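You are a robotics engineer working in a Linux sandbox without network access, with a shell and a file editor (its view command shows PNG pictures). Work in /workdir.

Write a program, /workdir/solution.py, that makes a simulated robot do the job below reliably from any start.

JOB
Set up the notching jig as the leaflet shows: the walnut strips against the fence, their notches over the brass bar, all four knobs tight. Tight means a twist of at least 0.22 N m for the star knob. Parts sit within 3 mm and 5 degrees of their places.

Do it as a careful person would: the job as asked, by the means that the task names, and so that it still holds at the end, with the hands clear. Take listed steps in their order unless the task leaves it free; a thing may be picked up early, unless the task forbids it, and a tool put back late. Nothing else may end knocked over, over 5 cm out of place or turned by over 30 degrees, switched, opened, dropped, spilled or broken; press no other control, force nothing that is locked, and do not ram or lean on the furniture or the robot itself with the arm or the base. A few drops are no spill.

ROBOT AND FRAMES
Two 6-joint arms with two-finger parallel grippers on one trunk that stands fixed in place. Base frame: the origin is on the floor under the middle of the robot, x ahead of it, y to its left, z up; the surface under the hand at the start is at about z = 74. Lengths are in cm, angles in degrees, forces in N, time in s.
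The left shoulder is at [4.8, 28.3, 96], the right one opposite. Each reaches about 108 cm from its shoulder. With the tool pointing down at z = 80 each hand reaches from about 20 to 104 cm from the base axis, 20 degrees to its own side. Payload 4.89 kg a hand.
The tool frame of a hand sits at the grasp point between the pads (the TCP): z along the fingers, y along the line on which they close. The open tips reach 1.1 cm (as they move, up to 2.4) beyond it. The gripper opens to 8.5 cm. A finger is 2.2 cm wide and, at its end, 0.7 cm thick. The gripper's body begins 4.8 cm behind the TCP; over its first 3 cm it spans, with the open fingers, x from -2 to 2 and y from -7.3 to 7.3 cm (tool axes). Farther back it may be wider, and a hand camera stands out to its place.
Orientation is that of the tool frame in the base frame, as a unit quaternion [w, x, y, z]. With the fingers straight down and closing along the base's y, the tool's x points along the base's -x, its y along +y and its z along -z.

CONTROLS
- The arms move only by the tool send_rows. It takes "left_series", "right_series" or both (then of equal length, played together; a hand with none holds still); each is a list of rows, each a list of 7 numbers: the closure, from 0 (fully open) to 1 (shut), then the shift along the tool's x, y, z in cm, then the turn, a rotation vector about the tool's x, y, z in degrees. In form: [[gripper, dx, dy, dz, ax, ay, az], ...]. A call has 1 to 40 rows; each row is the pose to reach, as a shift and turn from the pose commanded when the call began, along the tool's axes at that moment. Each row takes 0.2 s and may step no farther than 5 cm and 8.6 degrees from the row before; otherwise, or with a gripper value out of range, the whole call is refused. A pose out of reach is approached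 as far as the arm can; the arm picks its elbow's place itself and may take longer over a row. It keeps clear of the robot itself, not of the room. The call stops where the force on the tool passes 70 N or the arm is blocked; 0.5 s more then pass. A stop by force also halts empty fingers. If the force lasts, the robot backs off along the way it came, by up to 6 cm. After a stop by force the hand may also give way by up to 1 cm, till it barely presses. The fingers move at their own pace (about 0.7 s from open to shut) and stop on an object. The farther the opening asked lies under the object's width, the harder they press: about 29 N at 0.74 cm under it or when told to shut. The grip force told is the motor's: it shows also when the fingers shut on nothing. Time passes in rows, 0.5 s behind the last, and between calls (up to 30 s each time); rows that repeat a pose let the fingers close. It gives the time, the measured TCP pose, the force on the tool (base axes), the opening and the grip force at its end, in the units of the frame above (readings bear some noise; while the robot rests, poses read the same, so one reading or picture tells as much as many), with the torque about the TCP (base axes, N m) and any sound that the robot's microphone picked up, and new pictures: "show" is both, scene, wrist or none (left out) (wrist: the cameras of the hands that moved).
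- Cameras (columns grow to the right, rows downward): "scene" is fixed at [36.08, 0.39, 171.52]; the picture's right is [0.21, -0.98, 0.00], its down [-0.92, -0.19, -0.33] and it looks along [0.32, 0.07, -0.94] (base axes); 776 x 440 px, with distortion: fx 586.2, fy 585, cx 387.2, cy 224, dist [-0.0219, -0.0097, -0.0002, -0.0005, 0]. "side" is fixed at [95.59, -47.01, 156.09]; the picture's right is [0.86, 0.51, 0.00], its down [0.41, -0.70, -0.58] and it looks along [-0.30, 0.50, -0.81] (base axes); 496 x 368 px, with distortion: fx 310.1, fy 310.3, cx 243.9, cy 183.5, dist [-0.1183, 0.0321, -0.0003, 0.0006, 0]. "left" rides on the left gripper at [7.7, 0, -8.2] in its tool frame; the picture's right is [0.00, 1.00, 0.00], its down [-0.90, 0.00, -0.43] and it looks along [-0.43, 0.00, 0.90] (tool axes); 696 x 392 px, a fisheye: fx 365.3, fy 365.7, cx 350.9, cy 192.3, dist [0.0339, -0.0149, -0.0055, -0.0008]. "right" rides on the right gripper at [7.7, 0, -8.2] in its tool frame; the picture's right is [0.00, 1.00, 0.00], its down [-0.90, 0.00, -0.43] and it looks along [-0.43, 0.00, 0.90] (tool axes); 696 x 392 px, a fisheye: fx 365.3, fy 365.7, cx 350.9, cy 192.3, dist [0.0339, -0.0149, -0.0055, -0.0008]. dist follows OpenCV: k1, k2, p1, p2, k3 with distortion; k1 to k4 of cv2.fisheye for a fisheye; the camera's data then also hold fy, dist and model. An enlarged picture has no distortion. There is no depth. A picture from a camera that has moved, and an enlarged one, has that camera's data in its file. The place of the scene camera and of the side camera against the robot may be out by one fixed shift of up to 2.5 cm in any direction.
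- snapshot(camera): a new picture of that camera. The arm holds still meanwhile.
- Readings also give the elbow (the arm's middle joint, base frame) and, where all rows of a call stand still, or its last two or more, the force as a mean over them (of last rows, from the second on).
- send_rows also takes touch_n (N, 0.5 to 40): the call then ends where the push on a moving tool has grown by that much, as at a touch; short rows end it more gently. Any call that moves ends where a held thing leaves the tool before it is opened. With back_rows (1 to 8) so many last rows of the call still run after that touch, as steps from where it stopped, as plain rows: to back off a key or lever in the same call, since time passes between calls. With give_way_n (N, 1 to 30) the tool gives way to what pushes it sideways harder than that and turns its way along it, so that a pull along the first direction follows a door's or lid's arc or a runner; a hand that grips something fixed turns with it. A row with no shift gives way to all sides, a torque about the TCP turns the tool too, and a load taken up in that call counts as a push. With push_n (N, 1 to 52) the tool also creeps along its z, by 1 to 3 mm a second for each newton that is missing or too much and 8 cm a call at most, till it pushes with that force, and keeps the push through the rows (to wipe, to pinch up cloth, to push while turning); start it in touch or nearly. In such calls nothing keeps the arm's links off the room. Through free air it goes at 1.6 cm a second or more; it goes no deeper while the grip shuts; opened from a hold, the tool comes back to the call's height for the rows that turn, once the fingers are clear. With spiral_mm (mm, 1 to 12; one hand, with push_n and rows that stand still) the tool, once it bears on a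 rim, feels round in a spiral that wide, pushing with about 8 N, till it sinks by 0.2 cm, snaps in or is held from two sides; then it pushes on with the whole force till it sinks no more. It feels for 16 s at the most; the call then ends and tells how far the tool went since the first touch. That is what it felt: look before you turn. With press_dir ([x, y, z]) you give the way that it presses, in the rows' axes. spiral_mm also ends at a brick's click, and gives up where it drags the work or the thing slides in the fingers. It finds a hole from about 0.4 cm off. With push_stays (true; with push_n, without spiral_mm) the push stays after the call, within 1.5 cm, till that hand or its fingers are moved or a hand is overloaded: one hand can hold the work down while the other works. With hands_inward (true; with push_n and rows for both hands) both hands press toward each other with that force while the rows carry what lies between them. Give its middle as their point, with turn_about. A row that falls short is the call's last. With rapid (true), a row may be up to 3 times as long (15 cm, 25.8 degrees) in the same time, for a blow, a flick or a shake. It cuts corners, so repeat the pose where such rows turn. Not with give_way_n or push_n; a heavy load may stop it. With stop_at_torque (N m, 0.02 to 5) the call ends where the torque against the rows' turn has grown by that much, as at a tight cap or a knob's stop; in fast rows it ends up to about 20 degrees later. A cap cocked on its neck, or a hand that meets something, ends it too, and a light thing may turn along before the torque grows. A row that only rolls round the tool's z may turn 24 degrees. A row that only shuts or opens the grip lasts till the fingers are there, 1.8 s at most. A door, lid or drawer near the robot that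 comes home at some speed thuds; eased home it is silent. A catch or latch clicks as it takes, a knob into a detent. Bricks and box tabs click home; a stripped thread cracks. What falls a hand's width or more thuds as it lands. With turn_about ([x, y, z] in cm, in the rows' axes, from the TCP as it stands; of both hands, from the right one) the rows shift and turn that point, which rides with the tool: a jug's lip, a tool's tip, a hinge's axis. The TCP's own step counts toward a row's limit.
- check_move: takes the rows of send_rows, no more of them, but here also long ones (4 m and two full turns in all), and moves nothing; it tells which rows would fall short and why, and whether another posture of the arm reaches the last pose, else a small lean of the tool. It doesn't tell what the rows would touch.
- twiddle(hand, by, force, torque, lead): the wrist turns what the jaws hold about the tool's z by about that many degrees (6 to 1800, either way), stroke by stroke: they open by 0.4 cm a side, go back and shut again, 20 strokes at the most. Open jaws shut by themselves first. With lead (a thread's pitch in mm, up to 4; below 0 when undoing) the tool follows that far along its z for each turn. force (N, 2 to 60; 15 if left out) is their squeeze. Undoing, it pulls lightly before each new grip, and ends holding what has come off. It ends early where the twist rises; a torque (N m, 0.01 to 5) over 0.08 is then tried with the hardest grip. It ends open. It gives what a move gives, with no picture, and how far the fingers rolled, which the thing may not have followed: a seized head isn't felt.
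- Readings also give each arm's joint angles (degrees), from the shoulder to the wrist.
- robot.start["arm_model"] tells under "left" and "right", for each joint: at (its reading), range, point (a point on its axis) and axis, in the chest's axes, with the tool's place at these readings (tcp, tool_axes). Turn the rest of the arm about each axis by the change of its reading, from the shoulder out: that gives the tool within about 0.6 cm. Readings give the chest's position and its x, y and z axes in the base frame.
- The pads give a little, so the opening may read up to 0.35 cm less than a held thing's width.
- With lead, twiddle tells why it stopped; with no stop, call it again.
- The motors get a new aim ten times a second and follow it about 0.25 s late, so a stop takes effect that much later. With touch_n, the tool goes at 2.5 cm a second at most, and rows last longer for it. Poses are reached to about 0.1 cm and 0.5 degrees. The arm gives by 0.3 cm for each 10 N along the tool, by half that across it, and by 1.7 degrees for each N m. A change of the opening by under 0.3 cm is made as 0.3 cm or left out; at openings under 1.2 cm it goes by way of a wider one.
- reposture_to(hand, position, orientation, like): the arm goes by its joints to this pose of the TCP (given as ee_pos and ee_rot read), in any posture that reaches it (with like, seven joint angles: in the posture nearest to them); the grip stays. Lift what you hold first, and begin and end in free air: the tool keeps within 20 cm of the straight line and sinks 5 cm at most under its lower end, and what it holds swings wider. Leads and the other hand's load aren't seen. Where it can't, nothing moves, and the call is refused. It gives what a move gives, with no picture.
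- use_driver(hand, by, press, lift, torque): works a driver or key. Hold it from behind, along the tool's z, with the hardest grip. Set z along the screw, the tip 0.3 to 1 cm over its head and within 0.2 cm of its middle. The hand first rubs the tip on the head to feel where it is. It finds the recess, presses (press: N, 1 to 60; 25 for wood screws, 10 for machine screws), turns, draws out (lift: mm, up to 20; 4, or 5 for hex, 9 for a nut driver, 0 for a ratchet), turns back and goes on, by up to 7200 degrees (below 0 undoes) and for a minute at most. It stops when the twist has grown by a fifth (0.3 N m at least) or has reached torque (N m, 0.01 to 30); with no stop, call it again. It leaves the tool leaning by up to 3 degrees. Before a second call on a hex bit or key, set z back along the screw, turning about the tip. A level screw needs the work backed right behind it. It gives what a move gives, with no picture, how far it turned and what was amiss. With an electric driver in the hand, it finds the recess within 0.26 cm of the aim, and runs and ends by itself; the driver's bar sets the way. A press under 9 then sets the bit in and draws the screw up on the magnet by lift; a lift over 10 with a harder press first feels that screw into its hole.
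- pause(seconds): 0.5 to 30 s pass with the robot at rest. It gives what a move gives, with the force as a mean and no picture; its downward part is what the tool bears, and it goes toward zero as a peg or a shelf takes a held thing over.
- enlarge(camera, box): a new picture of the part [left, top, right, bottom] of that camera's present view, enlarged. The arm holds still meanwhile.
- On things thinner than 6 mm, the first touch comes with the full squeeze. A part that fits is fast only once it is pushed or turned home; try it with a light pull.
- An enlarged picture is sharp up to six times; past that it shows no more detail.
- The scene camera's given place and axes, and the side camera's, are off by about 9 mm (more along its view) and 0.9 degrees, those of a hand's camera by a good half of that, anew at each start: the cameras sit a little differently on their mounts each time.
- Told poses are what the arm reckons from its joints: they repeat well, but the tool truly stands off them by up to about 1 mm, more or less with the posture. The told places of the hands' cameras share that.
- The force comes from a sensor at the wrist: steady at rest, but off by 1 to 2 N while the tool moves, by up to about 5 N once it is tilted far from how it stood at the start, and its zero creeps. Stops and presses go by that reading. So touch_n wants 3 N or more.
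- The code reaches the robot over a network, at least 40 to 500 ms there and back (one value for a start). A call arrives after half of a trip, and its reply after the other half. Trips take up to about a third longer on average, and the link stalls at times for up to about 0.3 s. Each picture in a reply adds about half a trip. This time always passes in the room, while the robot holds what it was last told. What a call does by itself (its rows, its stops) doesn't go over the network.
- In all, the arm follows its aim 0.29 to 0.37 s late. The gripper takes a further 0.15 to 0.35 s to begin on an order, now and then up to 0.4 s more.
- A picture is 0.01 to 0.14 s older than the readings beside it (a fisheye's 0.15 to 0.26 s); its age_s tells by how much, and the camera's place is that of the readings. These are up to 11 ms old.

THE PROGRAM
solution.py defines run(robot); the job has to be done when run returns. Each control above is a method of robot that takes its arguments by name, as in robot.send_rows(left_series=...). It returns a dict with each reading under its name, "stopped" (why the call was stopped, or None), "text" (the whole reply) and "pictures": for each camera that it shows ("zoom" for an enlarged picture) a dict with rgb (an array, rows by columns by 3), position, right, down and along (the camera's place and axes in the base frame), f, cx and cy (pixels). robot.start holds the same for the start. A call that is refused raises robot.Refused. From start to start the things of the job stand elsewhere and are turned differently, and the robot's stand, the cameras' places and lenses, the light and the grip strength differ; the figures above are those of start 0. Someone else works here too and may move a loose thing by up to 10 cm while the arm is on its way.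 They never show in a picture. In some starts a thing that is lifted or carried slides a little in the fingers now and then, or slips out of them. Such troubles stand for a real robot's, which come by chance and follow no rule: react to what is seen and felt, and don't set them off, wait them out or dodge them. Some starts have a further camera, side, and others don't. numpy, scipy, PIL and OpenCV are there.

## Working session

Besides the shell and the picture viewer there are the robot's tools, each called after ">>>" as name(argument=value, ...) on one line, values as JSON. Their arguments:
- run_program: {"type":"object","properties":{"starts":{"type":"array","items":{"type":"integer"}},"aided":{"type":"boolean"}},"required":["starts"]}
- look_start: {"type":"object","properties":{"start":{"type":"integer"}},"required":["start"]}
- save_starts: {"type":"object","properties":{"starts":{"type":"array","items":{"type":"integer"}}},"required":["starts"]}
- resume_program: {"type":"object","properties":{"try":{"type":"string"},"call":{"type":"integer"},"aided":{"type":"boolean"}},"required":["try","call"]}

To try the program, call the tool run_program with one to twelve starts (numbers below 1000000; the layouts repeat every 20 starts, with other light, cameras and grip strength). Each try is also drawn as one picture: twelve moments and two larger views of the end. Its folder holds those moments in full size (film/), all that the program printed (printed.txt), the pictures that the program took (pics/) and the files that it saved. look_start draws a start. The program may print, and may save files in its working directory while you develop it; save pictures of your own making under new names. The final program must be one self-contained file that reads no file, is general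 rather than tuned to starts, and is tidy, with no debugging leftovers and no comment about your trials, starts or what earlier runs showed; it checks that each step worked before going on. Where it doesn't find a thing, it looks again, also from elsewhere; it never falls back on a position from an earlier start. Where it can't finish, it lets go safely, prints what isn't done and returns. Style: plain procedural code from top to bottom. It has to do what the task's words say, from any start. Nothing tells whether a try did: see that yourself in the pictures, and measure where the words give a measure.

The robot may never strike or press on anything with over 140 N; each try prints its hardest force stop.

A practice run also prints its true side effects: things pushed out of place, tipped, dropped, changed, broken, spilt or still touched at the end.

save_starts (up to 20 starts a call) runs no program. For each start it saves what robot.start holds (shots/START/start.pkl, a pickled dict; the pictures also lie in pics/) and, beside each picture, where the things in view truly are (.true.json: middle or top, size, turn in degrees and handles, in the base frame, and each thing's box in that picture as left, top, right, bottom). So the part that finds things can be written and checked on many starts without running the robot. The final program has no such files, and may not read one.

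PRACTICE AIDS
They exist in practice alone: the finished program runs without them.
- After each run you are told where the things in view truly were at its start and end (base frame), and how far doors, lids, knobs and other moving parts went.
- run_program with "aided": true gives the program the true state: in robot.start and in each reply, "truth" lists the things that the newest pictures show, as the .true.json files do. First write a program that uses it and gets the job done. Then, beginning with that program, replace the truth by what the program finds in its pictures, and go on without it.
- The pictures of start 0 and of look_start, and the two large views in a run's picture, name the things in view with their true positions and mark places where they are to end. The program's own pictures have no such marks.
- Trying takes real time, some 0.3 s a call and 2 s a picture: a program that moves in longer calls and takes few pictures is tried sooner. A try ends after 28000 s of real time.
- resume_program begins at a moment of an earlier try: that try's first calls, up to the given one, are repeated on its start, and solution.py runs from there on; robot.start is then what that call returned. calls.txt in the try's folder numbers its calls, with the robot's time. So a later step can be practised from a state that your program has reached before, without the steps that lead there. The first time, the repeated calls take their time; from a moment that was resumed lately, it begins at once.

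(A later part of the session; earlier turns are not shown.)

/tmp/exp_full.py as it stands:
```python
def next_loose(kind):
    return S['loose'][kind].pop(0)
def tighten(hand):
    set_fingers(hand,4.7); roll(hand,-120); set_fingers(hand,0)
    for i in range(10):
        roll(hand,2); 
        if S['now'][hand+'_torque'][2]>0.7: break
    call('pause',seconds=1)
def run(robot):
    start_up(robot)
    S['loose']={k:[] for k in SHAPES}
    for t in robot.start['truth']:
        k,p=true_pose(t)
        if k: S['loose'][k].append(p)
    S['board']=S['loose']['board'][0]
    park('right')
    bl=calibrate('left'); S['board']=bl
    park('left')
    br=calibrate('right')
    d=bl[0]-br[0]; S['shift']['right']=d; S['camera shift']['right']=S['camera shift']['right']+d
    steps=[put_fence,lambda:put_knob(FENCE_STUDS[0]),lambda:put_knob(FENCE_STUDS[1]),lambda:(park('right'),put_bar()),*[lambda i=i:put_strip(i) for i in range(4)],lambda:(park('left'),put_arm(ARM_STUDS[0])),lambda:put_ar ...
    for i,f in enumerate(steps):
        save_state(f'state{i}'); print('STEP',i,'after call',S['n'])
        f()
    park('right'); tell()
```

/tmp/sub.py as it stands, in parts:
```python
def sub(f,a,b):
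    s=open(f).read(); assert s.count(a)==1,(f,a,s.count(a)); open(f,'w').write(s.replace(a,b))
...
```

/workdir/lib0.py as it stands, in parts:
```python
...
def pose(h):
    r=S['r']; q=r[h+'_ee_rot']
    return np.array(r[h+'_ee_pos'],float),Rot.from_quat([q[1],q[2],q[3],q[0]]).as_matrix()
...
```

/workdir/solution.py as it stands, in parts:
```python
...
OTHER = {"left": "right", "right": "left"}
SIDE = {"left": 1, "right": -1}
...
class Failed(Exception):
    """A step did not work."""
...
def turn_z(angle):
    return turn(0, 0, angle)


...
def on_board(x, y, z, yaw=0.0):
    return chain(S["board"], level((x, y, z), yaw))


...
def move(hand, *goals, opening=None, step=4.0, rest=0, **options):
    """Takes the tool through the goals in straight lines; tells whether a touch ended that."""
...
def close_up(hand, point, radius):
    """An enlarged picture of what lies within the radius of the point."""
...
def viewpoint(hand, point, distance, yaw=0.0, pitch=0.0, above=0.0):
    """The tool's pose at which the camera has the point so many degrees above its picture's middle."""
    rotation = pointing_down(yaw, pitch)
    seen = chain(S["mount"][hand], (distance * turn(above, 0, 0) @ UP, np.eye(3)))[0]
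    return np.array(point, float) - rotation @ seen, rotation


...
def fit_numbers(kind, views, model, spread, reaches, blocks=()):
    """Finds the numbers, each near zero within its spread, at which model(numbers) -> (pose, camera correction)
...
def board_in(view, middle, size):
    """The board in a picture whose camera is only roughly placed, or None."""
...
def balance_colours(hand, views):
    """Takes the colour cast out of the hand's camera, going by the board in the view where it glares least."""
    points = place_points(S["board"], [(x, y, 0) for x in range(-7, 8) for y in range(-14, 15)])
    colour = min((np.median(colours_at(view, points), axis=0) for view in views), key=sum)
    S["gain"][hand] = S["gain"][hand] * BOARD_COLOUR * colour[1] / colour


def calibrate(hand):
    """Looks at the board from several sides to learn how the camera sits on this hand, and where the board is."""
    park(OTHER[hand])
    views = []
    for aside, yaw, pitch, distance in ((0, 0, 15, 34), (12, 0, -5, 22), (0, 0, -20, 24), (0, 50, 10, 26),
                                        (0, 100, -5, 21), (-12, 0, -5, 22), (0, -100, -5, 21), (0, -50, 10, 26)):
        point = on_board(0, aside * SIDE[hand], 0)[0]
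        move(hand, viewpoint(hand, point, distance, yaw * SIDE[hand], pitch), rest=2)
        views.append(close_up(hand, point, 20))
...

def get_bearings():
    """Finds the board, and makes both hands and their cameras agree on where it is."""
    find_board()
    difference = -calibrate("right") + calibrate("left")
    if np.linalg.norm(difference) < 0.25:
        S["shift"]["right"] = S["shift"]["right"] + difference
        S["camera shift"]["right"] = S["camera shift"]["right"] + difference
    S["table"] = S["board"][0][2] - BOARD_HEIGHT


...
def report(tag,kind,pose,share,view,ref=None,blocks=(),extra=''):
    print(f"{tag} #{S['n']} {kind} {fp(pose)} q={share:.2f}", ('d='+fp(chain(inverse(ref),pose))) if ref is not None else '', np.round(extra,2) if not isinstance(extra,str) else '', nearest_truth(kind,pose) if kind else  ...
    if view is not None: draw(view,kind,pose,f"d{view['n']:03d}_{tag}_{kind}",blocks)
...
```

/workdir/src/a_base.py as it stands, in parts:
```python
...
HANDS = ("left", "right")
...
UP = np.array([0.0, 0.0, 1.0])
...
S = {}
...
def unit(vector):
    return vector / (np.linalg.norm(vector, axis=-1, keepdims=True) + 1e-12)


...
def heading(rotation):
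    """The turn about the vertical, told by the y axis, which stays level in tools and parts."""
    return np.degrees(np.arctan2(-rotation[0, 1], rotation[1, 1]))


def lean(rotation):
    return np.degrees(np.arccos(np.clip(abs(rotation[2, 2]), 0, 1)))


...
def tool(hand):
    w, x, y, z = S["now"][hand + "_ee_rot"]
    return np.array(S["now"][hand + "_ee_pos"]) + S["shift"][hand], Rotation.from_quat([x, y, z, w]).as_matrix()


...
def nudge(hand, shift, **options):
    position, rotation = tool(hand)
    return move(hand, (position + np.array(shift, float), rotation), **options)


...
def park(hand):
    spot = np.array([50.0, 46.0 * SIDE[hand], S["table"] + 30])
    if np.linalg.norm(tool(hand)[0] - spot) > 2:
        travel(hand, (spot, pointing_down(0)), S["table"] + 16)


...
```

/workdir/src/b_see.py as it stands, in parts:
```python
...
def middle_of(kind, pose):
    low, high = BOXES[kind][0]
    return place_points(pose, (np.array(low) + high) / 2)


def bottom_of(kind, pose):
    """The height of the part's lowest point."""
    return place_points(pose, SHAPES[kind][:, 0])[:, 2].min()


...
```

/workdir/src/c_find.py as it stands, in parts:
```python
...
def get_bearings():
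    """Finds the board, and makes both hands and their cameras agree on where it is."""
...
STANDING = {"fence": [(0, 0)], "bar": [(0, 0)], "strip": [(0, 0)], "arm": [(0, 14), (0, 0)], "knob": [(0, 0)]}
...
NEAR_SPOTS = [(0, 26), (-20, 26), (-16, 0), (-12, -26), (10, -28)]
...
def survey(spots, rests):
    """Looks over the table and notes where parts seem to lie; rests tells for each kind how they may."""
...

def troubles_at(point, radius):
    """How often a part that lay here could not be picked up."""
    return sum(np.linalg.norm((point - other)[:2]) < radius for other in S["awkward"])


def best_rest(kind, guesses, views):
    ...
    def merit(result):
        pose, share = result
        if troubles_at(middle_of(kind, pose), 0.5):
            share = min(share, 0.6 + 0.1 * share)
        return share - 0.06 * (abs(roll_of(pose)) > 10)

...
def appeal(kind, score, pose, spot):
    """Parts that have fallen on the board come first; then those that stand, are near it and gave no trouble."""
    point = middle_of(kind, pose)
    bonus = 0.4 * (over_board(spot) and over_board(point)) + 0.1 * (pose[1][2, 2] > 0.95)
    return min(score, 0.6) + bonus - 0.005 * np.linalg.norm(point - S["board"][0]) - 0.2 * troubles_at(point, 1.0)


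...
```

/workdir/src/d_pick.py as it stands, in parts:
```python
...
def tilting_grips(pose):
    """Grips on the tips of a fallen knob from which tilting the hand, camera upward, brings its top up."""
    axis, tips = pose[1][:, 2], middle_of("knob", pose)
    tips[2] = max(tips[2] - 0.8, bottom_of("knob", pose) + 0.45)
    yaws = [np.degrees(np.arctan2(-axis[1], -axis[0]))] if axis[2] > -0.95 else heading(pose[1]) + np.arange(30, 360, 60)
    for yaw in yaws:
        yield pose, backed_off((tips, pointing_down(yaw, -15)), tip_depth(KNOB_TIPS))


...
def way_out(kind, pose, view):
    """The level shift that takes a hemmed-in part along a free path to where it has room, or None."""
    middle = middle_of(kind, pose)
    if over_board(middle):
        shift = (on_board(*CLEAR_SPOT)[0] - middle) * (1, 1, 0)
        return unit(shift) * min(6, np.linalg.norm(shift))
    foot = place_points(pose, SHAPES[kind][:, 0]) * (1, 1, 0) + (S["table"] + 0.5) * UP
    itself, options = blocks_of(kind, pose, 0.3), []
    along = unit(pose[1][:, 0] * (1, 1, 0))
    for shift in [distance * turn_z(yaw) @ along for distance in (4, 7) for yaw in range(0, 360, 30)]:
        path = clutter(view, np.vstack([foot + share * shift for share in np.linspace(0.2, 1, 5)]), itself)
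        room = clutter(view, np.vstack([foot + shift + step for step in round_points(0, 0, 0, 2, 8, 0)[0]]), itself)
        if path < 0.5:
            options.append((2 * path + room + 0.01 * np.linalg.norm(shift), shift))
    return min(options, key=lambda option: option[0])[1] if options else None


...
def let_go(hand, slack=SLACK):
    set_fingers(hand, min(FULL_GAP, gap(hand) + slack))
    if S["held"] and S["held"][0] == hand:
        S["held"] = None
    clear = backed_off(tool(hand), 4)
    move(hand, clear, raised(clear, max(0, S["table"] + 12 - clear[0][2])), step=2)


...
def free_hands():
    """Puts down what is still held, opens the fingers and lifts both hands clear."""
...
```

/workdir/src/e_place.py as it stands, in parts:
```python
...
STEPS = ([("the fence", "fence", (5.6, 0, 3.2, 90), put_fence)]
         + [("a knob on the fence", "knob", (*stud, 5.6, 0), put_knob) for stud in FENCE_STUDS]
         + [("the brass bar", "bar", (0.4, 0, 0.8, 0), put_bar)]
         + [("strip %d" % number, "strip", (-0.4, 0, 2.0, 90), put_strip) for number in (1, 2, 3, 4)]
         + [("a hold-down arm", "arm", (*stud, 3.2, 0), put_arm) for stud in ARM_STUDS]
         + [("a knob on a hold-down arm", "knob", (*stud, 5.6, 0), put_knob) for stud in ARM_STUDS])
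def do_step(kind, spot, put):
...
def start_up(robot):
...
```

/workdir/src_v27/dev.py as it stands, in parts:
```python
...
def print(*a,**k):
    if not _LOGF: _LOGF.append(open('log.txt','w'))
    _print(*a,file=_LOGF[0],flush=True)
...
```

```bash
cd /workdir && cat src/e_place.py; cat src/dev.py; cat src/exp_full.py.txt; cat src/exp_dropfull.py.txt
```

```text
# ---------------------------------------------------------------- putting in place

IN_HAND = (0.6, 0.1, 0.3, 0.7, 4, 0.7)
# How far above its seat a part first meets the stud, slot or bar that takes it, and how far if it is taken.
MEETS = {"fence": STUD_TOP, "bar": 0.9, "strip": 0.8, "arm": STUD_TOP - 2.0, "knob": 1.4}
TAKEN = {"fence": 0.45, "bar": 0.5, "strip": 0.35, "arm": 0.45, "knob": 1.0}
HOVER = {"fence": STUD_TOP + 0.5, "bar": 4.2, "strip": 2.3, "arm": 3.1, "knob": 2.6}
HEIGHT = {"fence": 3.2, "bar": 1.7, "strip": 2.0, "arm": 3.2, "knob": 2.4}


def measure_hold(hand, kind, held):
    """The part's pose in the hand, which may have changed on the way."""
    if not holds(hand, SECTION[kind][0]):
        raise Failed("the %s is no longer in the hand" % kind)
    part = chain(tool(hand), held)
    views = [close_up(hand, place_points(part, (-8 if kind == "strip" else 0, 0, 0)), RADIUS[kind])]
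    if kind == "fence":
        other = OTHER[hand]
        travel(other, (on_board(8.6, 21 * SIDE[other], 16)[0], pointing_down(0)), S["table"] + 18, rest=2)
        views.append(close_up(other, on_board(5.6, 11.2 * SIDE[other], 6)[0], 8))
        views[-1]["blocks"] += finger_blocks(hand)
        park(other)
    slides = [(x, z, pitch) for pitch in (0, -7, 7, -15, 15) for x in (0, -0.7, 0.7) for z in (0, 0.6)]
    guesses = [chain(tool(hand), chain((np.array([x, 0, z]), turn(0, pitch, 0)), held)) for x, z, pitch in slides]
    pose, share = best_fit(kind, guesses, views, IN_HAND, 0.88, axes=tool(hand)[1])
    report("held", kind, pose, share, views[-1], part)  #dev
    if share < 0.55:
        raise Failed("it is not to be seen how the %s lies in the hand" % kind)
    return chain(inverse(tool(hand)), pose)


def board_is_still_there(hand, kind, held):
    """Refines the board's pose from where the hand is; tells whether it lies as it did."""
    view = snapshot(hand)
    blocks = blocks_of(kind, chain(tool(hand), held), 0.6) + placed_blocks()
    board, share = fit("board", S["board"], [view], (0.04, 0.04, 0.01, 0.02, 0.02, 0.15), (0.12, 0.08, 0.05), blocks)
    report("hover", "board", board, share, view, S["board"], blocks)  #dev
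    if share > 0.7:
        set_board(board)
    return share > 0.7


def holding_at(held, spot, height):
    """The tool's pose at which the part is so high above its spot: x, y, z and yaw on the board."""
    return chain(raised(on_board(*spot), height), inverse(held))


def height_above(hand, held, spot):
    return chain(tool(hand), held)[0][2] - on_board(*spot)[0][2]


def sink(hand, kind, held, spot):
    """Lowers the part, feeling round wherever it catches; tells whether it went into its place."""
    way = [height for height in (MEETS[kind] + 0.3, -0.3) if height < height_above(hand, held, spot)]
    move(hand, *[holding_at(held, spot, height) for height in way], step=0.3, touch_n=4)
    for feeling in [{}] + [{"spiral_mm": 2}] * 4:
        report("lowered", "", chain(inverse(on_board(*spot)), chain(tool(hand), held)), 0, None)  #dev
        height = height_above(hand, held, spot)
        if not TAKEN[kind] < height < MEETS[kind] + 0.3:
            break
        press(hand, 8, **feeling)
        if feeling and height_above(hand, held, spot) > height - 0.15:
            break
    return height_above(hand, held, spot) < TAKEN[kind]


def seat(hand, kind, gripped, spot):
    """Carries the part over its spot and lowers it into it; takes and gives its pose in the hand."""
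    def hover():
        goal = holding_at(held, spot, HOVER[kind])
        clear = holding_at(held, spot, 6.3 + HEIGHT[kind] - spot[2])[0][2]
        travel(hand, goal, max(clear, goal[0][2]), step=2.5, rest=2)

    held = gripped
    hover()
    for attempt in range(3):
        if attempt == 1 or not board_is_still_there(hand, kind, held):
            look_at_board(hand, (kind, held))
            hover()
        held = measure_hold(hand, kind, gripped)
        move(hand, holding_at(held, spot, HOVER[kind]))
        if sink(hand, kind, held, spot):
            return held
        lift(hand, kind, HOVER[kind] - height_above(hand, held, spot))
    raise Failed("the %s does not go into its place" % kind)


def in_place(views, kind, pose, blocks):
    """Whether the pictures show the part within 3 mm and 5 degrees of this pose."""
    guesses = [pose, raised(pose, 0.5)] + [(pose[0] - back * S["board"][1][:, 0], pose[1]) for back in (0.4, 0.8)]
    found, share = best_fit(kind, guesses, views, (0.3, 0.3, 0.2, 0.5, 0.5, 4), 0.85,
                            reaches=(0.3, 0.15, 0.08, 0.05), blocks=blocks)
    shift, rotation = chain(inverse(pose), found)
    report("check", kind, found, share, views[-1], pose, blocks, extra=looks_like(kind, views, found, blocks))  #dev
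    askew = lean(rotation) if kind == "knob" else np.linalg.norm(turn_vector(rotation))
    return share > 0.68 and np.linalg.norm(shift) < 0.3 and askew < 5 and looks_like(kind, views, found, blocks) > 0.35


def confirm(hand, kind, spot):
    """Looks whether the part sits at its spot, and if so notes it as placed."""
    S["placed"].append((kind, on_board(*spot)))
    try:
        move(hand, opening=FULL_GAP)
        views = [look_at_board(hand)] + side_views(hand, kind, on_board(*spot)[0])
    finally:
        S["placed"].pop()
    if not in_place(views, kind, on_board(*spot), placed_blocks()):
        return False
    S["placed"].append((kind, on_board(*spot)))
    return True


def left_at(kind, spot):
    """Looks whether a part has been left in its spot, or on the way into it; gives it as locate does, or None."""
    hand = hand_for(on_board(*spot)[0])
    move(hand, opening=FULL_GAP)
    view = look_at_board(hand)
    x, y, z, yaw = spot
    guesses = [on_board(x + slide, y, z + height, yaw + swing) for height in np.arange(0, MEETS[kind] + 0.1, 0.35)
               for slide in (np.arange(-1, 3.6, 0.5) if kind == "strip" else (0,))
               for swing in ((0, -20, 20) if kind in ("knob", "arm") else (0,))]
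    return examine(hand, kind, guesses, view)


def is_taken(kind, found, spot, reach):
    """Whether the part that was found has gone down into its spot, give or take the reach along the board's x."""
    if not found or quarter_turns(kind, found[1]):
        return False
    return np.all(np.abs(from_board(found[1][0]) - spot[:3]) < (reach, 0.4, TAKEN[kind]))


# ---------------------------------------------------------------- the steps
# Each step gets the part's spot and, on a later attempt, what was found there. It tells whether the part is in place.

THREAD_PITCH = 0.125
STROKE = 240
TIGHT = 0.3


def put_fence(spot, found):
    hand, held = pick_up("fence", found)
    spot = (*spot[:3], -90 * SIDE[hand])
    seat(hand, "fence", held, spot)
    let_go(hand)
    return confirm(hand, "fence", spot)


def put_bar(spot, found):
    hand, held = pick_up("bar", found)
    seat(hand, "bar", held, spot)
    let_go(hand)
    return confirm(hand, "bar", spot)


def put_arm(spot, found):
    hand, held = pick_up("arm", found)
    seat(hand, "arm", held, spot)
    let_go(hand)
    return confirm(hand, "arm", spot)


def regrip_knob(hand, angle):
    """Opens the fingers, turns them back by about this angle, in whole lobes, and shuts them again."""
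    rows = [[closure(hand, SECTION["knob"][0] + SLACK), 0, 0, 0, 0, 0, 0]] + rolling(hand, wrap(angle, 60) - angle)
    send(hand, rows + [rows[-1], [closure(hand, 0)] + rows[-1][1:]])
    if not 3.2 < gap(hand) < 4.2:
        raise Failed("the knob is no longer between the fingers")


def start_thread(hand, held, stud, yaw):
    """Gives the knob a third of a turn on its stud, lets go of it and turns the fingers back."""
    height = from_board(chain(tool(hand), held)[0])[2]
    move(hand, *[chain(on_board(*stud, height - 0.05, yaw - angle), inverse(held)) for angle in (30, 60, 90, 120)])
    S["held"] = None
    set_fingers(hand, SECTION["knob"][0] + SLACK)
    send(hand, rolling(hand, -STROKE))


def twist_home(hand, zero):
    """Turns on in small steps until the twist, read at rest, shows that the knob is tight; tells whether it does."""
    for _ in range(20):
        send(hand, rolling(hand, 2))
        if twist(hand) - zero > TIGHT:
            return True
    return False


def tighten(hand, seated):
    """Runs the knob between the open fingers down stroke by stroke and tightens it; gives its turn on the board."""
    start, zero = wrist_yaw(hand, tool(hand)), twist(hand)
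    set_fingers(hand, 0)
    for _ in range(20):
        if start - wrist_yaw(hand, tool(hand)) > STROKE - 40:
            regrip_knob(hand, start - wrist_yaw(hand, tool(hand)))
        angle = STROKE - (start - wrist_yaw(hand, tool(hand)))
        stiff = send(hand, rolling(hand, angle, 12, THREAD_PITCH * angle / 360), stop_at_torque=0.12)
        if stiff and twist_home(hand, zero):
            break
    else:
        raise Failed("the knob does not get tight")
    view = close_up(hand, tool(hand)[0], RADIUS["knob"] + 1)
    guesses = [level(seated + height * UP, heading(tool(hand)[1])) for height in (0, 0.35, 0.7)]
    knob, share = best_fit("knob", guesses, [view], (0.08, 0.08, 0.4, 0.2, 0.2, 8))
    report("tight", "knob", knob, share, view, guesses[0])  #dev
    if share < 0.5 or knob[0][2] > seated[2] + 0.3:
        raise Failed("the knob binds before it is down")
    return heading(knob[1]) - heading(S["board"][1])


def put_knob(spot, found):
    stud, seat_height = spot[:2], spot[2]
    threaded = is_taken("knob", found, spot, 0.4)
    hand, held = (found[0], None) if threaded else pick_up("knob", found)
    yaw = wrist_middle(hand, on_board(*spot)[0]) - heading(S["board"][1])
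    if threaded:
        yaw += wrap(heading(found[1][1]) - heading(S["board"][1]) - yaw, SYMMETRY["knob"])
        grip = grip_pose("knob", on_board(*stud, from_board(found[1][0])[2], yaw + 120))
        if not venture(hand, raised(grip, 5), grip, opening=SECTION["knob"][0] + SLACK):
            raise Failed("the fingers do not get round the knob")
    else:
        start_thread(hand, seat(hand, "knob", held, (*stud, seat_height, yaw)), stud, yaw)
        move(hand, grip_pose("knob", on_board(*stud, seat_height + 0.6, yaw + 120)), rest=1)
    yaw = tighten(hand, on_board(*spot)[0])
    let_go(hand, 1.4)
    return confirm(hand, "knob", (*stud, seat_height, yaw))


def push_strip(hand, home):
    """Slides the strip along the bar toward the fence, with a finger on either side of the bar."""
    def at(x, z=tip_depth(5) + 0.2):
        return chain(on_board(x, 0, z), (np.zeros(3), FINGERS_DOWN))

    travel(hand, at(-3.2, tip_depth(5) + 2.5), S["board"][0][2] + 8, opening=5)
    if not feel_way(hand, at(-3.2), 0.5, step=0.5, touch_n=4):
        raise Failed("something is in the way in front of the strips")
    feel_way(hand, at(home - 1.25), 0.3, step=0.3, touch_n=3)
    report("pushed", "", chain(inverse(S["board"]), tool(hand)), 0, None)  #dev
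    back = from_board(tool(hand)[0])[0] - 0.6
    move(hand, at(back), at(back, 10), step=2)


def put_strip(spot, found):
    """Sets the strip on the bar where there is room for the fingers, and pushes it up to those before it."""
    if is_taken("strip", found, spot, 4):
        hand = found[0]
    else:
        hand, held = pick_up("strip", found)
        seat(hand, "strip", held, (*spot[:3], -90 * SIDE[hand]))
        let_go(hand, 0.6)
    home = 3.15 - SECTION["strip"][0] * sum(kind == "strip" for kind, _ in S["placed"])
    for _ in range(2):
        push_strip(hand, home)
        if confirm(hand, "strip", (home, *spot[1:])):
            return True
    return False


# The leaflet's steps: what is put where (x, y, z and yaw on the board), and how.
STEPS = ([("the fence", "fence", (5.6, 0, 3.2, 90), put_fence)]
         + [("a knob on the fence", "knob", (*stud, 5.6, 0), put_knob) for stud in FENCE_STUDS]
         + [("the brass bar", "bar", (0.4, 0, 0.8, 0), put_bar)]
         + [("strip %d" % number, "strip", (-0.4, 0, 2.0, 90), put_strip) for number in (1, 2, 3, 4)]
         + [("a hold-down arm", "arm", (*stud, 3.2, 0), put_arm) for stud in ARM_STUDS]
         + [("a knob on a hold-down arm", "knob", (*stud, 5.6, 0), put_knob) for stud in ARM_STUDS])


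def do_step(kind, spot, put):
    S["last seen"] = None
    for attempt in range(8):
        try:
            found = None
            if attempt:
                free_hands()
                found = left_at(kind, spot)
                S["seen"][kind][:0] = [(1.0, point) for point in (S["last seen"], S["board"][0]) if point is not None]
            if put(spot, found):
                return
            print("The %s is not in its place yet." % kind)
        except Failed as trouble:
            print("Trouble: %s." % trouble)
            debug_stop()  #dev
    raise Failed("eight attempts came to nothing")


def start_up(robot):
    cameras = robot.start["pictures"]
    S.clear()
    S.update({"robot": robot, "now": dict(robot.start), "table": 74.0, "board": None, "placed": [], "held": None,
              "lens": {}, "mount": {}, "seen": {kind: [] for kind in STANDING}, "awkward": [],
              "closure": {hand: 0.0 for hand in HANDS}, "shift": {hand: np.zeros(3) for hand in HANDS},
              "correction": {camera: np.zeros(6) for camera in cameras},
              "gain": {camera: np.ones(3) for camera in cameras},
              "camera shift": {camera: np.zeros(3) for camera in cameras}})
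    for hand in HANDS:
        S["lens"][hand] = make_view(hand, cameras[hand])
        S["mount"][hand] = chain(inverse(tool(hand)), S["lens"][hand]["told"])


# ======== dev
import time, pickle, os, traceback
np.set_printoptions(precision=2, suppress=True, linewidth=200)
_print=print
_LOGF=[]
def print(*a,**k):
    if not _LOGF: _LOGF.append(open('log.txt','w'))
    _print(*a,file=_LOGF[0],flush=True)
def say(*a):
    print(*a); _print(*a)
_call=call
VERB=[True]
def call(name, **a):
    r=_call(name, **a)
    S['n']=S.get('n',0)+1; S['clock']=r.get('clock',S.get('clock'))
    if 'truth' in r and r.get('pictures'): S['truth']=r['truth']
    if name not in('snapshot','enlarge','check_move') and VERB[0]:
        h=a.get('hand') or ('left' if 'left_series' in a else 'right')
        o={k:v for k,v in a.items() if not k.endswith('series') and k!='hand'}
        extra=[l for l in r['text'].split('\n') if not l.startswith(('clock','left_','right_','chest','left joints','right joints'))]
        p,R=tool(h)
        print(f"  #{S['n']} {r.get('clock')} {name[:4]} {h[0]} {o or ''} p{p} y{heading(R):.1f} l{lean(R):.1f} F{force(h)} T{S['now'][h+'_torque']} g{gap(h)}/{S['now'][h+'_finger_force']}", ' | '.join(extra).replace('the force on the tool changed by as much as was asked; the commanded pose now lies on the row','TOUCH').replace('s line, as far along as the tool got','')[:400])
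    return r
_mv=make_view
def make_view(c,p):
    v=_mv(c,p); v['n']=S.get('n',0); return v
def truth(name,t=None): return [x for x in (t or S.get('truth') or S['robot'].start['truth']) if name in x['name']]
def tell(name='',cam='scene'):
    call('snapshot',camera=cam)
    for x in truth(name): print('   TRUE',x['name'],x['centre'],x['yaw'],x['tilt'],{k:v for k,v in x.items() if k not in('name','centre','size','yaw','tilt','foot_top_z','box')} or '')
def fp(p): return f"{p[0]} y{heading(p[1]):.2f} t{turn_vector(turn_z(-heading(p[1]))@p[1])[:2]}"
def draw(view,kind,pose,name,blocks=()):
    im=view['rgb'].copy(); s=visible_samples(view,kind,pose,blocks)
    if len(s):
        q=project(view,place_points(pose,s[:,0])); f,n,c=find_edges(view,pose,s,3)
        for a,b,k in zip(q,f,c): cv2.circle(im,tuple(int(t) for t in np.round(a*8)),10,(0,80,255) if k>5 and np.linalg.norm(a-b)<1.5 else (255,0,0),-1,cv2.LINE_AA,3)
    cv2.imwrite(name+'.jpg',im[...,::-1])
def save_state(name='state'):
    pickle.dump({k:v for k,v in S.items() if k not in('robot',)},open(name+'.pkl','wb'))
def load_state(path):
    st=pickle.load(open(path,'rb')); now=S['now']; S.update(st); S['now']=now
    for h in HANDS:
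        if S['now'][h+'_finger_force']<5: S['closure'][h]=float(np.clip(1-gap(h)/8.5,0,1))
        else: S['closure'][h]=1.0
def resume(robot,path):
    S.clear(); S.update(pickle.load(open(path,'rb'))); S['robot']=robot
    call('pause',seconds=0.5)
def nearest_truth(kind,pose):
    c=[p for k,p in map(true_pose,S.get('truth') or []) if k==kind]
    if not c: return ''
    p=min(c,key=lambda p:np.linalg.norm(p[0]-pose[0]))
    return f"ERR{pose[0]-p[0]} {wrap(heading(pose[1])-heading(p[1]),SYMMETRY[kind]):.0f}"
def debug_stop():
    S['troubles']=S.get('troubles',0)+1
    for h in HANDS:
        if tool(h)[0][2]<100: cv2.imwrite(f"t{S['n']:03d}_{h}.jpg",snapshot(h)['rgb'][...,::-1])
    cv2.imwrite(f"t{S['n']:03d}_scene.jpg",snapshot('scene')['rgb'][...,::-1])
    for x in S.get('truth') or []:
        if true_pose(x)[0]: print('   TRUE',x['name'][:12],x['centre'],x['yaw'],x['tilt'] or '')
    if S['troubles']>MAXT[0]: raise KeyboardInterrupt
MAXT=[7]
def report(tag,kind,pose,share,view,ref=None,blocks=(),extra=''):
    print(f"{tag} #{S['n']} {kind} {fp(pose)} q={share:.2f}", ('d='+fp(chain(inverse(ref),pose))) if ref is not None else '', np.round(extra,2) if not isinstance(extra,str) else '', nearest_truth(kind,pose) if kind else '')
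    if view is not None: draw(view,kind,pose,f"d{view['n']:03d}_{tag}_{kind}",blocks)
def true_pose(t):
    n=t['name']; c=np.array(t['centre'],float); y=t['yaw']
    if 'board' in n: return 'board',level(c-(0,0,1.3),y+90)
    if 'fence' in n: return 'fence',level(c+(0,0,1.6),y)
    if 'bar' in n and 'brass' in n: return 'bar',level(c+(0,0,.85),y+90)
    if 'walnut' in n: return 'strip',level(c+(0,0,1),y)
    if 'knob' in n: return 'knob',level(c+(0,0,1.2),y+30)
    if 'hold-down' in n:
        R=turn_z(y+90)@turn(0,t['tilt'],0); return 'arm',(c+R@[-.5,0,1.6],R)
    return None,None
def run(robot):
    start_up(robot); i=-1
    try:
        get_bearings()
        survey(NEAR_SPOTS, STANDING)
        for i,(name,*step) in enumerate(STEPS):
            save_state(f'state{i}'); print('STEP',i,name,'after call',S['n'],'clock',S.get('clock'))
            do_step(*step)
        for h in HANDS: park(h)
        say('DONE troubles',S.get('troubles',0))
    except KeyboardInterrupt: say('ABORT at',i)
    except Failed as e: say('FAILED at',i,e)
    except Exception: say(traceback.format_exc())
_seat=seat
DROP={'rng':None,'todo':{}}
def seat(hand,kind,gripped,spot):
    if DROP['todo'].get(kind,0)>0:
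        DROP['todo'][kind]-=1; rng=DROP['rng']
        goal=holding_at(gripped,spot,HOVER[kind]); z=max(holding_at(gripped,spot,6.3+HEIGHT[kind]-spot[2])[0][2],goal[0][2])
        a=tool(hand); f=rng.choice([0,rng.uniform(0,1)],p=[.3,.7])
        top=(np.array([*a[0][:2],z if f else a[0][2]+rng.uniform(0,z-a[0][2])]),a[1])
        way=rows_to(hand,top,[(np.array([*goal[0][:2],z]),goal[1])],1.0)
        move(hand,top,*([way[int(f*(len(way)-1))]] if f else []),step=2.5)
        print('DROPPING',kind,round(f,2))
        set_fingers(hand,gap(hand)+0.5); call('pause',seconds=1); set_fingers(hand,0)
        raise Failed('dropped on purpose')
    return _seat(hand,kind,gripped,spot)
def run(robot):
    start_up(robot); i=-1; MAXT[0]=14
    DROP['rng']=np.random.default_rng(int(abs(robot.start['left_ee_pos'][0]*1000+robot.start['right_ee_pos'][1]*100))+1)
    try:
        get_bearings()
        survey(NEAR_SPOTS, STANDING)
        for i,(name,*step) in enumerate(STEPS):
            save_state(f'state{i}'); print('STEP',i,name,'after call',S['n'],'clock',S.get('clock'))
            DROP['todo']={step[0]:int(i in DROPS)}
            do_step(*step)
        for h in HANDS: park(h)
        say('DONE troubles',S.get('troubles',0))
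    except KeyboardInterrupt: say('ABORT at',i)
    except Failed as e: say('FAILED at',i,e)
    except Exception: say(traceback.format_exc())
DROPS=(1,2,3,5,8,10)
```

```bash
cd /workdir && cat /tmp/sub.py; cat /tmp/w1.py; cat mk.sh; cat tools/ev.sh; cat tools/stat.py; cat tools/off.py; ls runs | tail -8
```

```text
def sub(f,a,b):
    s=open(f).read(); assert s.count(a)==1,(f,a,s.count(a)); open(f,'w').write(s.replace(a,b))
A='/workdir/src/a_base.py'; B='/workdir/src/b_see.py'; C='/workdir/src/c_find.py'; D='/workdir/src/d_pick.py'; E='/workdir/src/e_place.py'
import sys
sys.path.insert(0,'/workdir/tools')
from off import *
def case(d,st,n,hand):
    d='/workdir/runs/'+d; load_run(d,st); pm=pic_map(d)
    l=[l for l in open(d+'/log.txt') if l.startswith(f'look #{n} ')][0]
    m=re.match(r'look #\d+ (\w+) \[([^\]]*)\] y(\S+) t\[([^\]]*)\]',l); kind=m.group(1)
    views=[load_pic(d,pm[k],hand) for k in [k for k in pm if k<=n][-3:]]
    p=np.array(m.group(2).split(),float); sp=np.append(p[:2],75)
    opts=[q for _,q in candidates(kind,views[0],sp,13,STANDING[kind]+FALLEN[kind]) if np.linalg.norm((middle_of(kind,q)-p)[:2])<2.5][:5]
    pose,q=best_rest(kind,[r for o in opts for r in resting_poses(kind,o,views[0])],views)
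    t=time.time(); w=way_out(kind,pose,views[0]); print(d[-12:],n,kind,pose[0],round(q,2),w,round(time.time()-t,1))
    im=views[0]['rgb'].copy(); a=project(views[0],middle_of(kind,pose))
    if w is not None: cv2.arrowedLine(im,tuple(np.int32(a)),tuple(np.int32(project(views[0],middle_of(kind,pose)+w))),(255,0,0),2)
    x,y=np.int32(a); cv2.imwrite(f'/tmp/w{n}.png',cv2.getRectSubPix(im,(300,300),(float(x),float(y)))[...,::-1])
    if kind=='strip':
        S['awkward']=[middle_of(kind,pose)]; pose,q=best_rest(kind,[r for o in opts for r in resting_poses(kind,o,views[0])],views); print('  then',pose[0],q)
for n in (75,102,156): case('033_start167','case69',n,'left')
for n in (190,248): case('033_start167','case184',n,'left')
case('033_start165',os.path.basename(sorted(glob.glob('/workdir/runs/033_start165/case*.pkl'))[0])[:-4],306,'right')
case('028_start160','state2',216,'right')
cat src/[a-z]_*.py src/dev.py src/exp.py > solution.py; python3 -m py_compile solution.py
#!/bin/sh
# events of a log, short
grep -E "^(STEP|CASE|DROP|Trouble|The |look|still|check|FAILED|DONE)|push_n|reach|blocked|thud|leant" $1/log.txt | sed -E 's/ +/ /g; s/after call//; s/the commanded pose.*//' | grep -vE "^still.*q=(0.[89]|1)" | cut -c1-${2:-150}
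import sys,re,glob,collections,numpy as np
Q=collections.defaultdict(list); low=collections.defaultdict(list); odd=[]; D=collections.defaultdict(list); TW=[]
for f in sorted(sum((glob.glob(f'/workdir/runs/{r}_start*/log.txt') for r in sys.argv[1:]),[])):
    s=f.split('_start')[1].split('/')[0]; seq=[]; prev=''; n2=0
    for l in open(f):
        m=re.match(r'(look|held|check|tight|hover|board|calibrated|still) #(\d+) (\w+) .* q=([\d.]+)',l)
        if m:
            tag,n,k,q=m.groups(); q=float(q)
            e=re.search(r'ERR\[([^\]]*)\]',l); err=np.array(e.group(1).split(),float) if e else np.zeros(3)
            if tag in('look','still'):
                if np.linalg.norm(err[:2])>1.5: tag='FALSE'+tag
                elif tag=='look' and (abs(err[2])>0.3 or np.linalg.norm(err[:2])>0.3 or abs(float(re.search(r't\[ *(\S+)',l).group(1)))>5): odd.append(f'{s}#{n} look {k} err{err} q{q} '+re.search(r't\[[^\]]*\]',l).group(0))
            d=re.search(r'd=\[([^\]]*)\] y(\S+) t\[([^\]]*)\]',l)
            if d: a=np.array(d.group(1).split(),float); t=np.array(d.group(3).split(),float)
            if tag=='held':
                if np.abs(a).max()>0.3 or np.abs(t).max()>2.5 or np.abs(err).max()>0.3: odd.append(f'{s}#{n} held {k} d{a} t{t} q{q} err{err}')
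                seq=[]; low[k].append(seq)
            if tag=='check': D[k].append((np.linalg.norm(a),np.linalg.norm(t),abs(float(d.group(2)))))
            if tag=='tight': TW.append((n2,float(re.search(r'T\[\S+, \S+, (\S+)\]',prev).group(1))))
            Q[tag,k].append((q,s,n))
        if l.startswith('  #'):
            prev=l; n2=0 if 'stop_at_torque' in l else n2+1
        m=re.match(r'lowered #\d+ +\[([^\]]*)\]',l)
        if m: seq.append(round(float(m.group(1).split()[2]),1))
        if l.startswith(('Trouble','The ','FAILED','ABORT','Trace')): odd.append(s+' '+l.strip()[:150])
        if re.search('crack|thud|out of reach|own body|itself',l): odd.append(s+' '+l[:18]+l[l.find(' g'):].strip()[:170])
for k,v in sorted(Q.items()):
    v.sort(reverse=k[0].startswith('FALSE')); print(*k,len(v),' '.join(f'{q:.2f}@{s}#{n}' for q,s,n in v[:2]),'med',np.median([a[0] for a in v]).round(2))
print('check max',{k:np.max(v,0).round(2).tolist() for k,v in D.items()})
if TW: print('twist steps',np.percentile([a for a,b in TW],[0,50,100]),'T',np.percentile([b for a,b in TW],[0,50,100]))
for k,v in low.items(): print(k,len(v),[x for x in v if len(x)!=1][:14])
print('\n'.join(odd))
import sys,pickle,json,glob,time,types
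src=''.join(open(f).read() for f in sorted(glob.glob('/workdir/src/[a-z]_*.py')))+open('/workdir/src/dev.py').read()
exec(compile(src,'all','exec'),globals()); print=_print
def load_shot(s):
    st=pickle.load(open(f'/workdir/shots/{s}/start.pkl','rb'))
    seen={}
    for f in glob.glob(f'/workdir/shots/{s}/pics/*.true.json'):
        for t in json.load(open(f))['things']: seen[(t['name'],tuple(t['centre']))]=t
    start_up(types.SimpleNamespace(start=st))
    return st,[true_pose(t) for t in seen.values()]
def load_survey(s):
    st,tr=load_shot(s)
    S.clear(); S.update(pickle.load(open(f'/workdir/runs/012_start{s}/survey.pkl','rb'))); S['gain']={h:np.ones(3) for h in HANDS}
    for _,a,b in S['views']:
        for v in (a,b): v['smooth']=cv2.GaussianBlur(v['rgb'].astype(np.float32),(0,0),0.8)
    return [t for t in tr if t[0]]
def load_cases(s,run='019'):
    st,tr=load_shot(s%10 if s%20<10 else 0)
    S.clear(); S.update(pickle.load(open(f'/workdir/runs/{run}_start{s}/cases.pkl','rb'))); S['gain']=pickle.load(open('/tmp/gains.pkl','rb')).get(f'{run}_start{s}',S.get('gain'))
    for c in S['cases']:
        for v in c[4]: v['smooth']=cv2.GaussianBlur(np.float32(v['rgb']*S['gain'][v['camera']]),(0,0),0.8)
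    return S['cases']

def load_pic(d,name,hand):
    from PIL import Image
    pic=json.load(open(f'{d}/pics/{name}.json')); pic['rgb']=np.array(Image.open(f'{d}/pics/{name}.png').convert('RGB'))
    v=make_view(hand,pic); t=chain(v['told'],inverse(S['mount'][hand])); t=(t[0]+S['camera shift'][hand],t[1])
    v['tool']=t; v['blocks']=[(t,lo,hi) for _,lo,hi in v['blocks']]; v['n']=name
    return v
def load_run(d,state):
    S.clear(); S.update(pickle.load(open(f'{d}/{state}.pkl','rb'))); S.setdefault('gain',{h:np.ones(3) for h in HANDS})
import re,os
def pic_map(d):
    calls=[int(l.split()[0]) for l in open(d+'/calls.txt') if l.split()[-1] in('snapshot','enlarge')]
    files=[os.path.basename(f)[:-4] for f in sorted(glob.glob(d+'/pics/*.png')) if '/000_' not in f]
    return dict(zip(calls,files))
def logged(d,tag,kinds):
    """yields (kind, n, hand, true position, found heading, views) for lines of this tag"""
    pm=pic_map(d); step=0; hand=None
    for l in open(d+'/log.txt'):
        m=re.match(r'STEP (\d+)',l)
        if m: step=int(m.group(1))
        m=re.match(r'  #\d+ \S+ send (.)',l)
        if m: hand={'l':'left','r':'right'}[m.group(1)]
        m=re.match(tag+r' #(\d+) (\w+) \[([^\]]*)\] y(\S+) t\[([^\]]*)\].*ERR\[([^\]]*)\]',l)
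        if m and m.group(2) in kinds:
            n=int(m.group(1)); load_run(d,f'state{step}')
            p=np.array(m.group(3).split(),float); e=np.array(m.group(6).split(),float)
            ns=[k for k in pm if k<=n][-(3 if tag=='look' else 1):]
            if n not in pm: continue
            yield m.group(2),n,hand,p-e,float(m.group(4)),[load_pic(d,pm[k],hand) for k in ns],l
029_start160
029_start164
030_start160
030_start164
031_start160
032_start160
033_start165
033_start167
```

```bash
cd /workdir && cp -r src src_v33 && cat > /tmp/e1.py <<'EOF'
import sys; sys.path.insert(0,'/tmp')
from sub import *
sub(C,'''def troubles_at(point, radius):
    """How often a part that lay here could not be picked up."""
    return sum(np.linalg.norm((point - other)[:2]) < radius for other in S["awkward"])
''','''def troubles_at(kind, pose, radius):
    """How often a part that lay here, or a little way along its length, could not be picked up."""
    offsets, along = np.reshape(S["awkward"], (-1, 3)) - middle_of(kind, pose), pose[1][:, 0]
    offsets -= 0.75 * np.outer(offsets @ along, along)
    return np.sum(np.linalg.norm(offsets[:, :2], axis=1) < radius)
''')
sub(C,'troubles_at(middle_of(kind, pose), 0.5)','troubles_at(kind, pose, 0.5)')
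sub(C,'''    return min(score, 0.6) + bonus - 0.005 * np.linalg.norm(point - S["board"][0]) - 0.2 * troubles_at(point, 1.0)
''','''    return min(score, 0.6) + bonus - 0.005 * np.linalg.norm(point - S["board"][0]) - 0.2 * troubles_at(kind, pose, 1)
''')
sub(D,'''        return unit(shift) * min(6, np.linalg.norm(shift))
''','''        return unit(shift) * min(6, np.linalg.norm(shift))
    if kind != "knob" and bottom_of(kind, pose) > S["table"] + 0.35 and lean(pose[1]) < 12:
        return None
''')
sub(D,'''    """The level shift that takes a hemmed-in part along a free path to where it has room, or None."""''',
'''    """The level shift that takes a hemmed-in part along a free path to where it has room.
    None if there is no such path, as for a part that stands in its holder."""''')
sub(D,'''    yaws = [np.degrees(np.arctan2(-axis[1], -axis[0]))] if axis[2] > -0.95 else heading(pose[1]) + np.arange(30, 360, 60)
    for yaw in yaws:
''','''    toward_foot = np.degrees(np.arctan2(-axis[1], -axis[0]))
    for yaw in [toward_foot] if axis[2] > -0.95 else heading(pose[1]) + np.arange(30, 360, 60):
''')
EOF
python3 /tmp/e1.py && cat > src/z_run.py <<'EOF'


def stand_clear():
    """Lets go of what is still held, on whatever lies under it if need be, and takes both hands out of the way."""
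    try:
        free_hands()
    except Failed as trouble:
        print("Trouble: %s." % trouble)
    for hand in HANDS:
        try:
            if S["held"] and S["held"][0] == hand:
                nudge(hand, (S["table"] - tool(hand)[0][2]) * UP, step=0.5, touch_n=4)
                let_go(hand)
            park(hand)
        except Failed as trouble:
            print("Trouble: %s." % trouble)


def run(robot):
    start_up(robot)
    to_do = list(STEPS)
    try:
        get_bearings()
        survey(NEAR_SPOTS, STANDING)
        while to_do:
            do_step(*to_do[0][1:])
            to_do.pop(0)
    except Failed as trouble:
        print("Giving up: %s." % trouble)
    stand_clear()
    print("Not done: %s." % "; ".join(step[0] for step in to_do) if to_do else "The jig is set up.")
EOF
python3 /tmp/w1.py
```

```text
033_start167 75 bar [52.13 25.2  74.22] 0.89 [ 0.03 -7.    0.  ] 0.2
033_start167 102 bar [49.05 26.84 74.18] 0.86 [0. 4. 0.] 0.2
033_start167 156 bar [49.12 25.71 74.22] 0.92 [-0.01  4.    0.  ] 0.2
033_start167 190 strip [64.4  24.77 77.16] 0.92 None 0.0
  then [64.53 25.65 76.66] 0.846727318810613
033_start167 248 strip [64.53 22.05 76.72] 0.82 None 0.0
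  then [64.53 22.05 76.72] 0.8234778698885217
033_start165 306 arm [ 71.04 -24.87  76.19] 0.96 [-6.98 -0.57  0.  ] 0.2
028_start160 216 knob [ 70.15 -14.27  76.23] 0.59 [-1.22 -3.81  0.  ] 0.3
```

```bash
cd /workdir && cat > /tmp/e2.py <<'EOF'
import sys; sys.path.insert(0,'/tmp')
from sub import *
s=open(C).read()
a=s.index('def calibrate(hand):'); b=s.index('def get_bearings():')
new='''def views_of_board(hand):
    """Pictures of the board from several sides and heights."""
    views = []
    for aside, yaw, pitch, distance in ((0, 0, 15, 34), (12, 0, -5, 22), (0, 0, -20, 24), (0, 50, 10, 26),
                                        (0, 100, -5, 21), (-12, 0, -5, 22), (0, -100, -5, 21), (0, -50, 10, 26)):
        point = on_board(0, aside * SIDE[hand], 0)[0]
        move(hand, viewpoint(hand, point, distance, yaw * SIDE[hand], pitch), rest=2)
        views.append(close_up(hand, point, 20))
        if len(views) == 1:
            S["board"] = board_in(views[0], point, 14) or S["board"]
    return views


def calibrate(hand):
    """Learns from pictures of the board how the camera sits on this hand; gives where this hand sees the board."""
    def model(numbers):
        return (S["board"][0] + numbers[:3], turn_z(numbers[3]) @ S["board"][1]), numbers[4:]

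    park(OTHER[hand])
    for _ in range(3):
        views = views_of_board(hand)
        terms = np.vstack([np.hstack([view["tool"][1], np.eye(3)]) for view in views])
        offsets = np.concatenate([view["told"][0] - view["tool"][0] for view in views])
        mount, drift = np.split(np.linalg.lstsq(terms, offsets, rcond=None)[0], 2)
        S["mount"][hand], S["camera shift"][hand] = (mount, S["mount"][hand][1]), -drift
        numbers, share = fit_numbers("board", views, model, (1, 1, 1, 2, 1, 1, 1, 1, 1, 1),
                                     (1.2, 1.0, 0.7, 0.4, 0.25, 0.12, 0.08, 0.05))
        if share > 0.8:
            S["board"], S["correction"][hand] = model(numbers)
            balance_colours(hand, views)
            report("calibrated", "board", S["board"], share, views[0], extra=S["gain"][hand])  #dev
            return S["board"][0]
        S["correction"][hand] = np.zeros(6)
    raise Failed("the %s camera does not make out the board" % hand)


'''
open(C,'w').write(s[:a]+new+s[b:])
EOF
python3 /tmp/e2.py && cat > final.sh <<'EOF'
cat src/[a-z]_*.py | grep -v '#dev$' > solution.py; python3 -m py_compile solution.py; awk 'length>120{print FILENAME": "FNR}' solution.py; wc -l solution.py
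EOF
sh final.sh; python3 -m pyflakes solution.py 2>&1 | head; cp src/exp_dropfull.py.txt src/exp.py; sh mk.sh
```

```text
1580 solution.py
python3.13: No module named pyflakes
```

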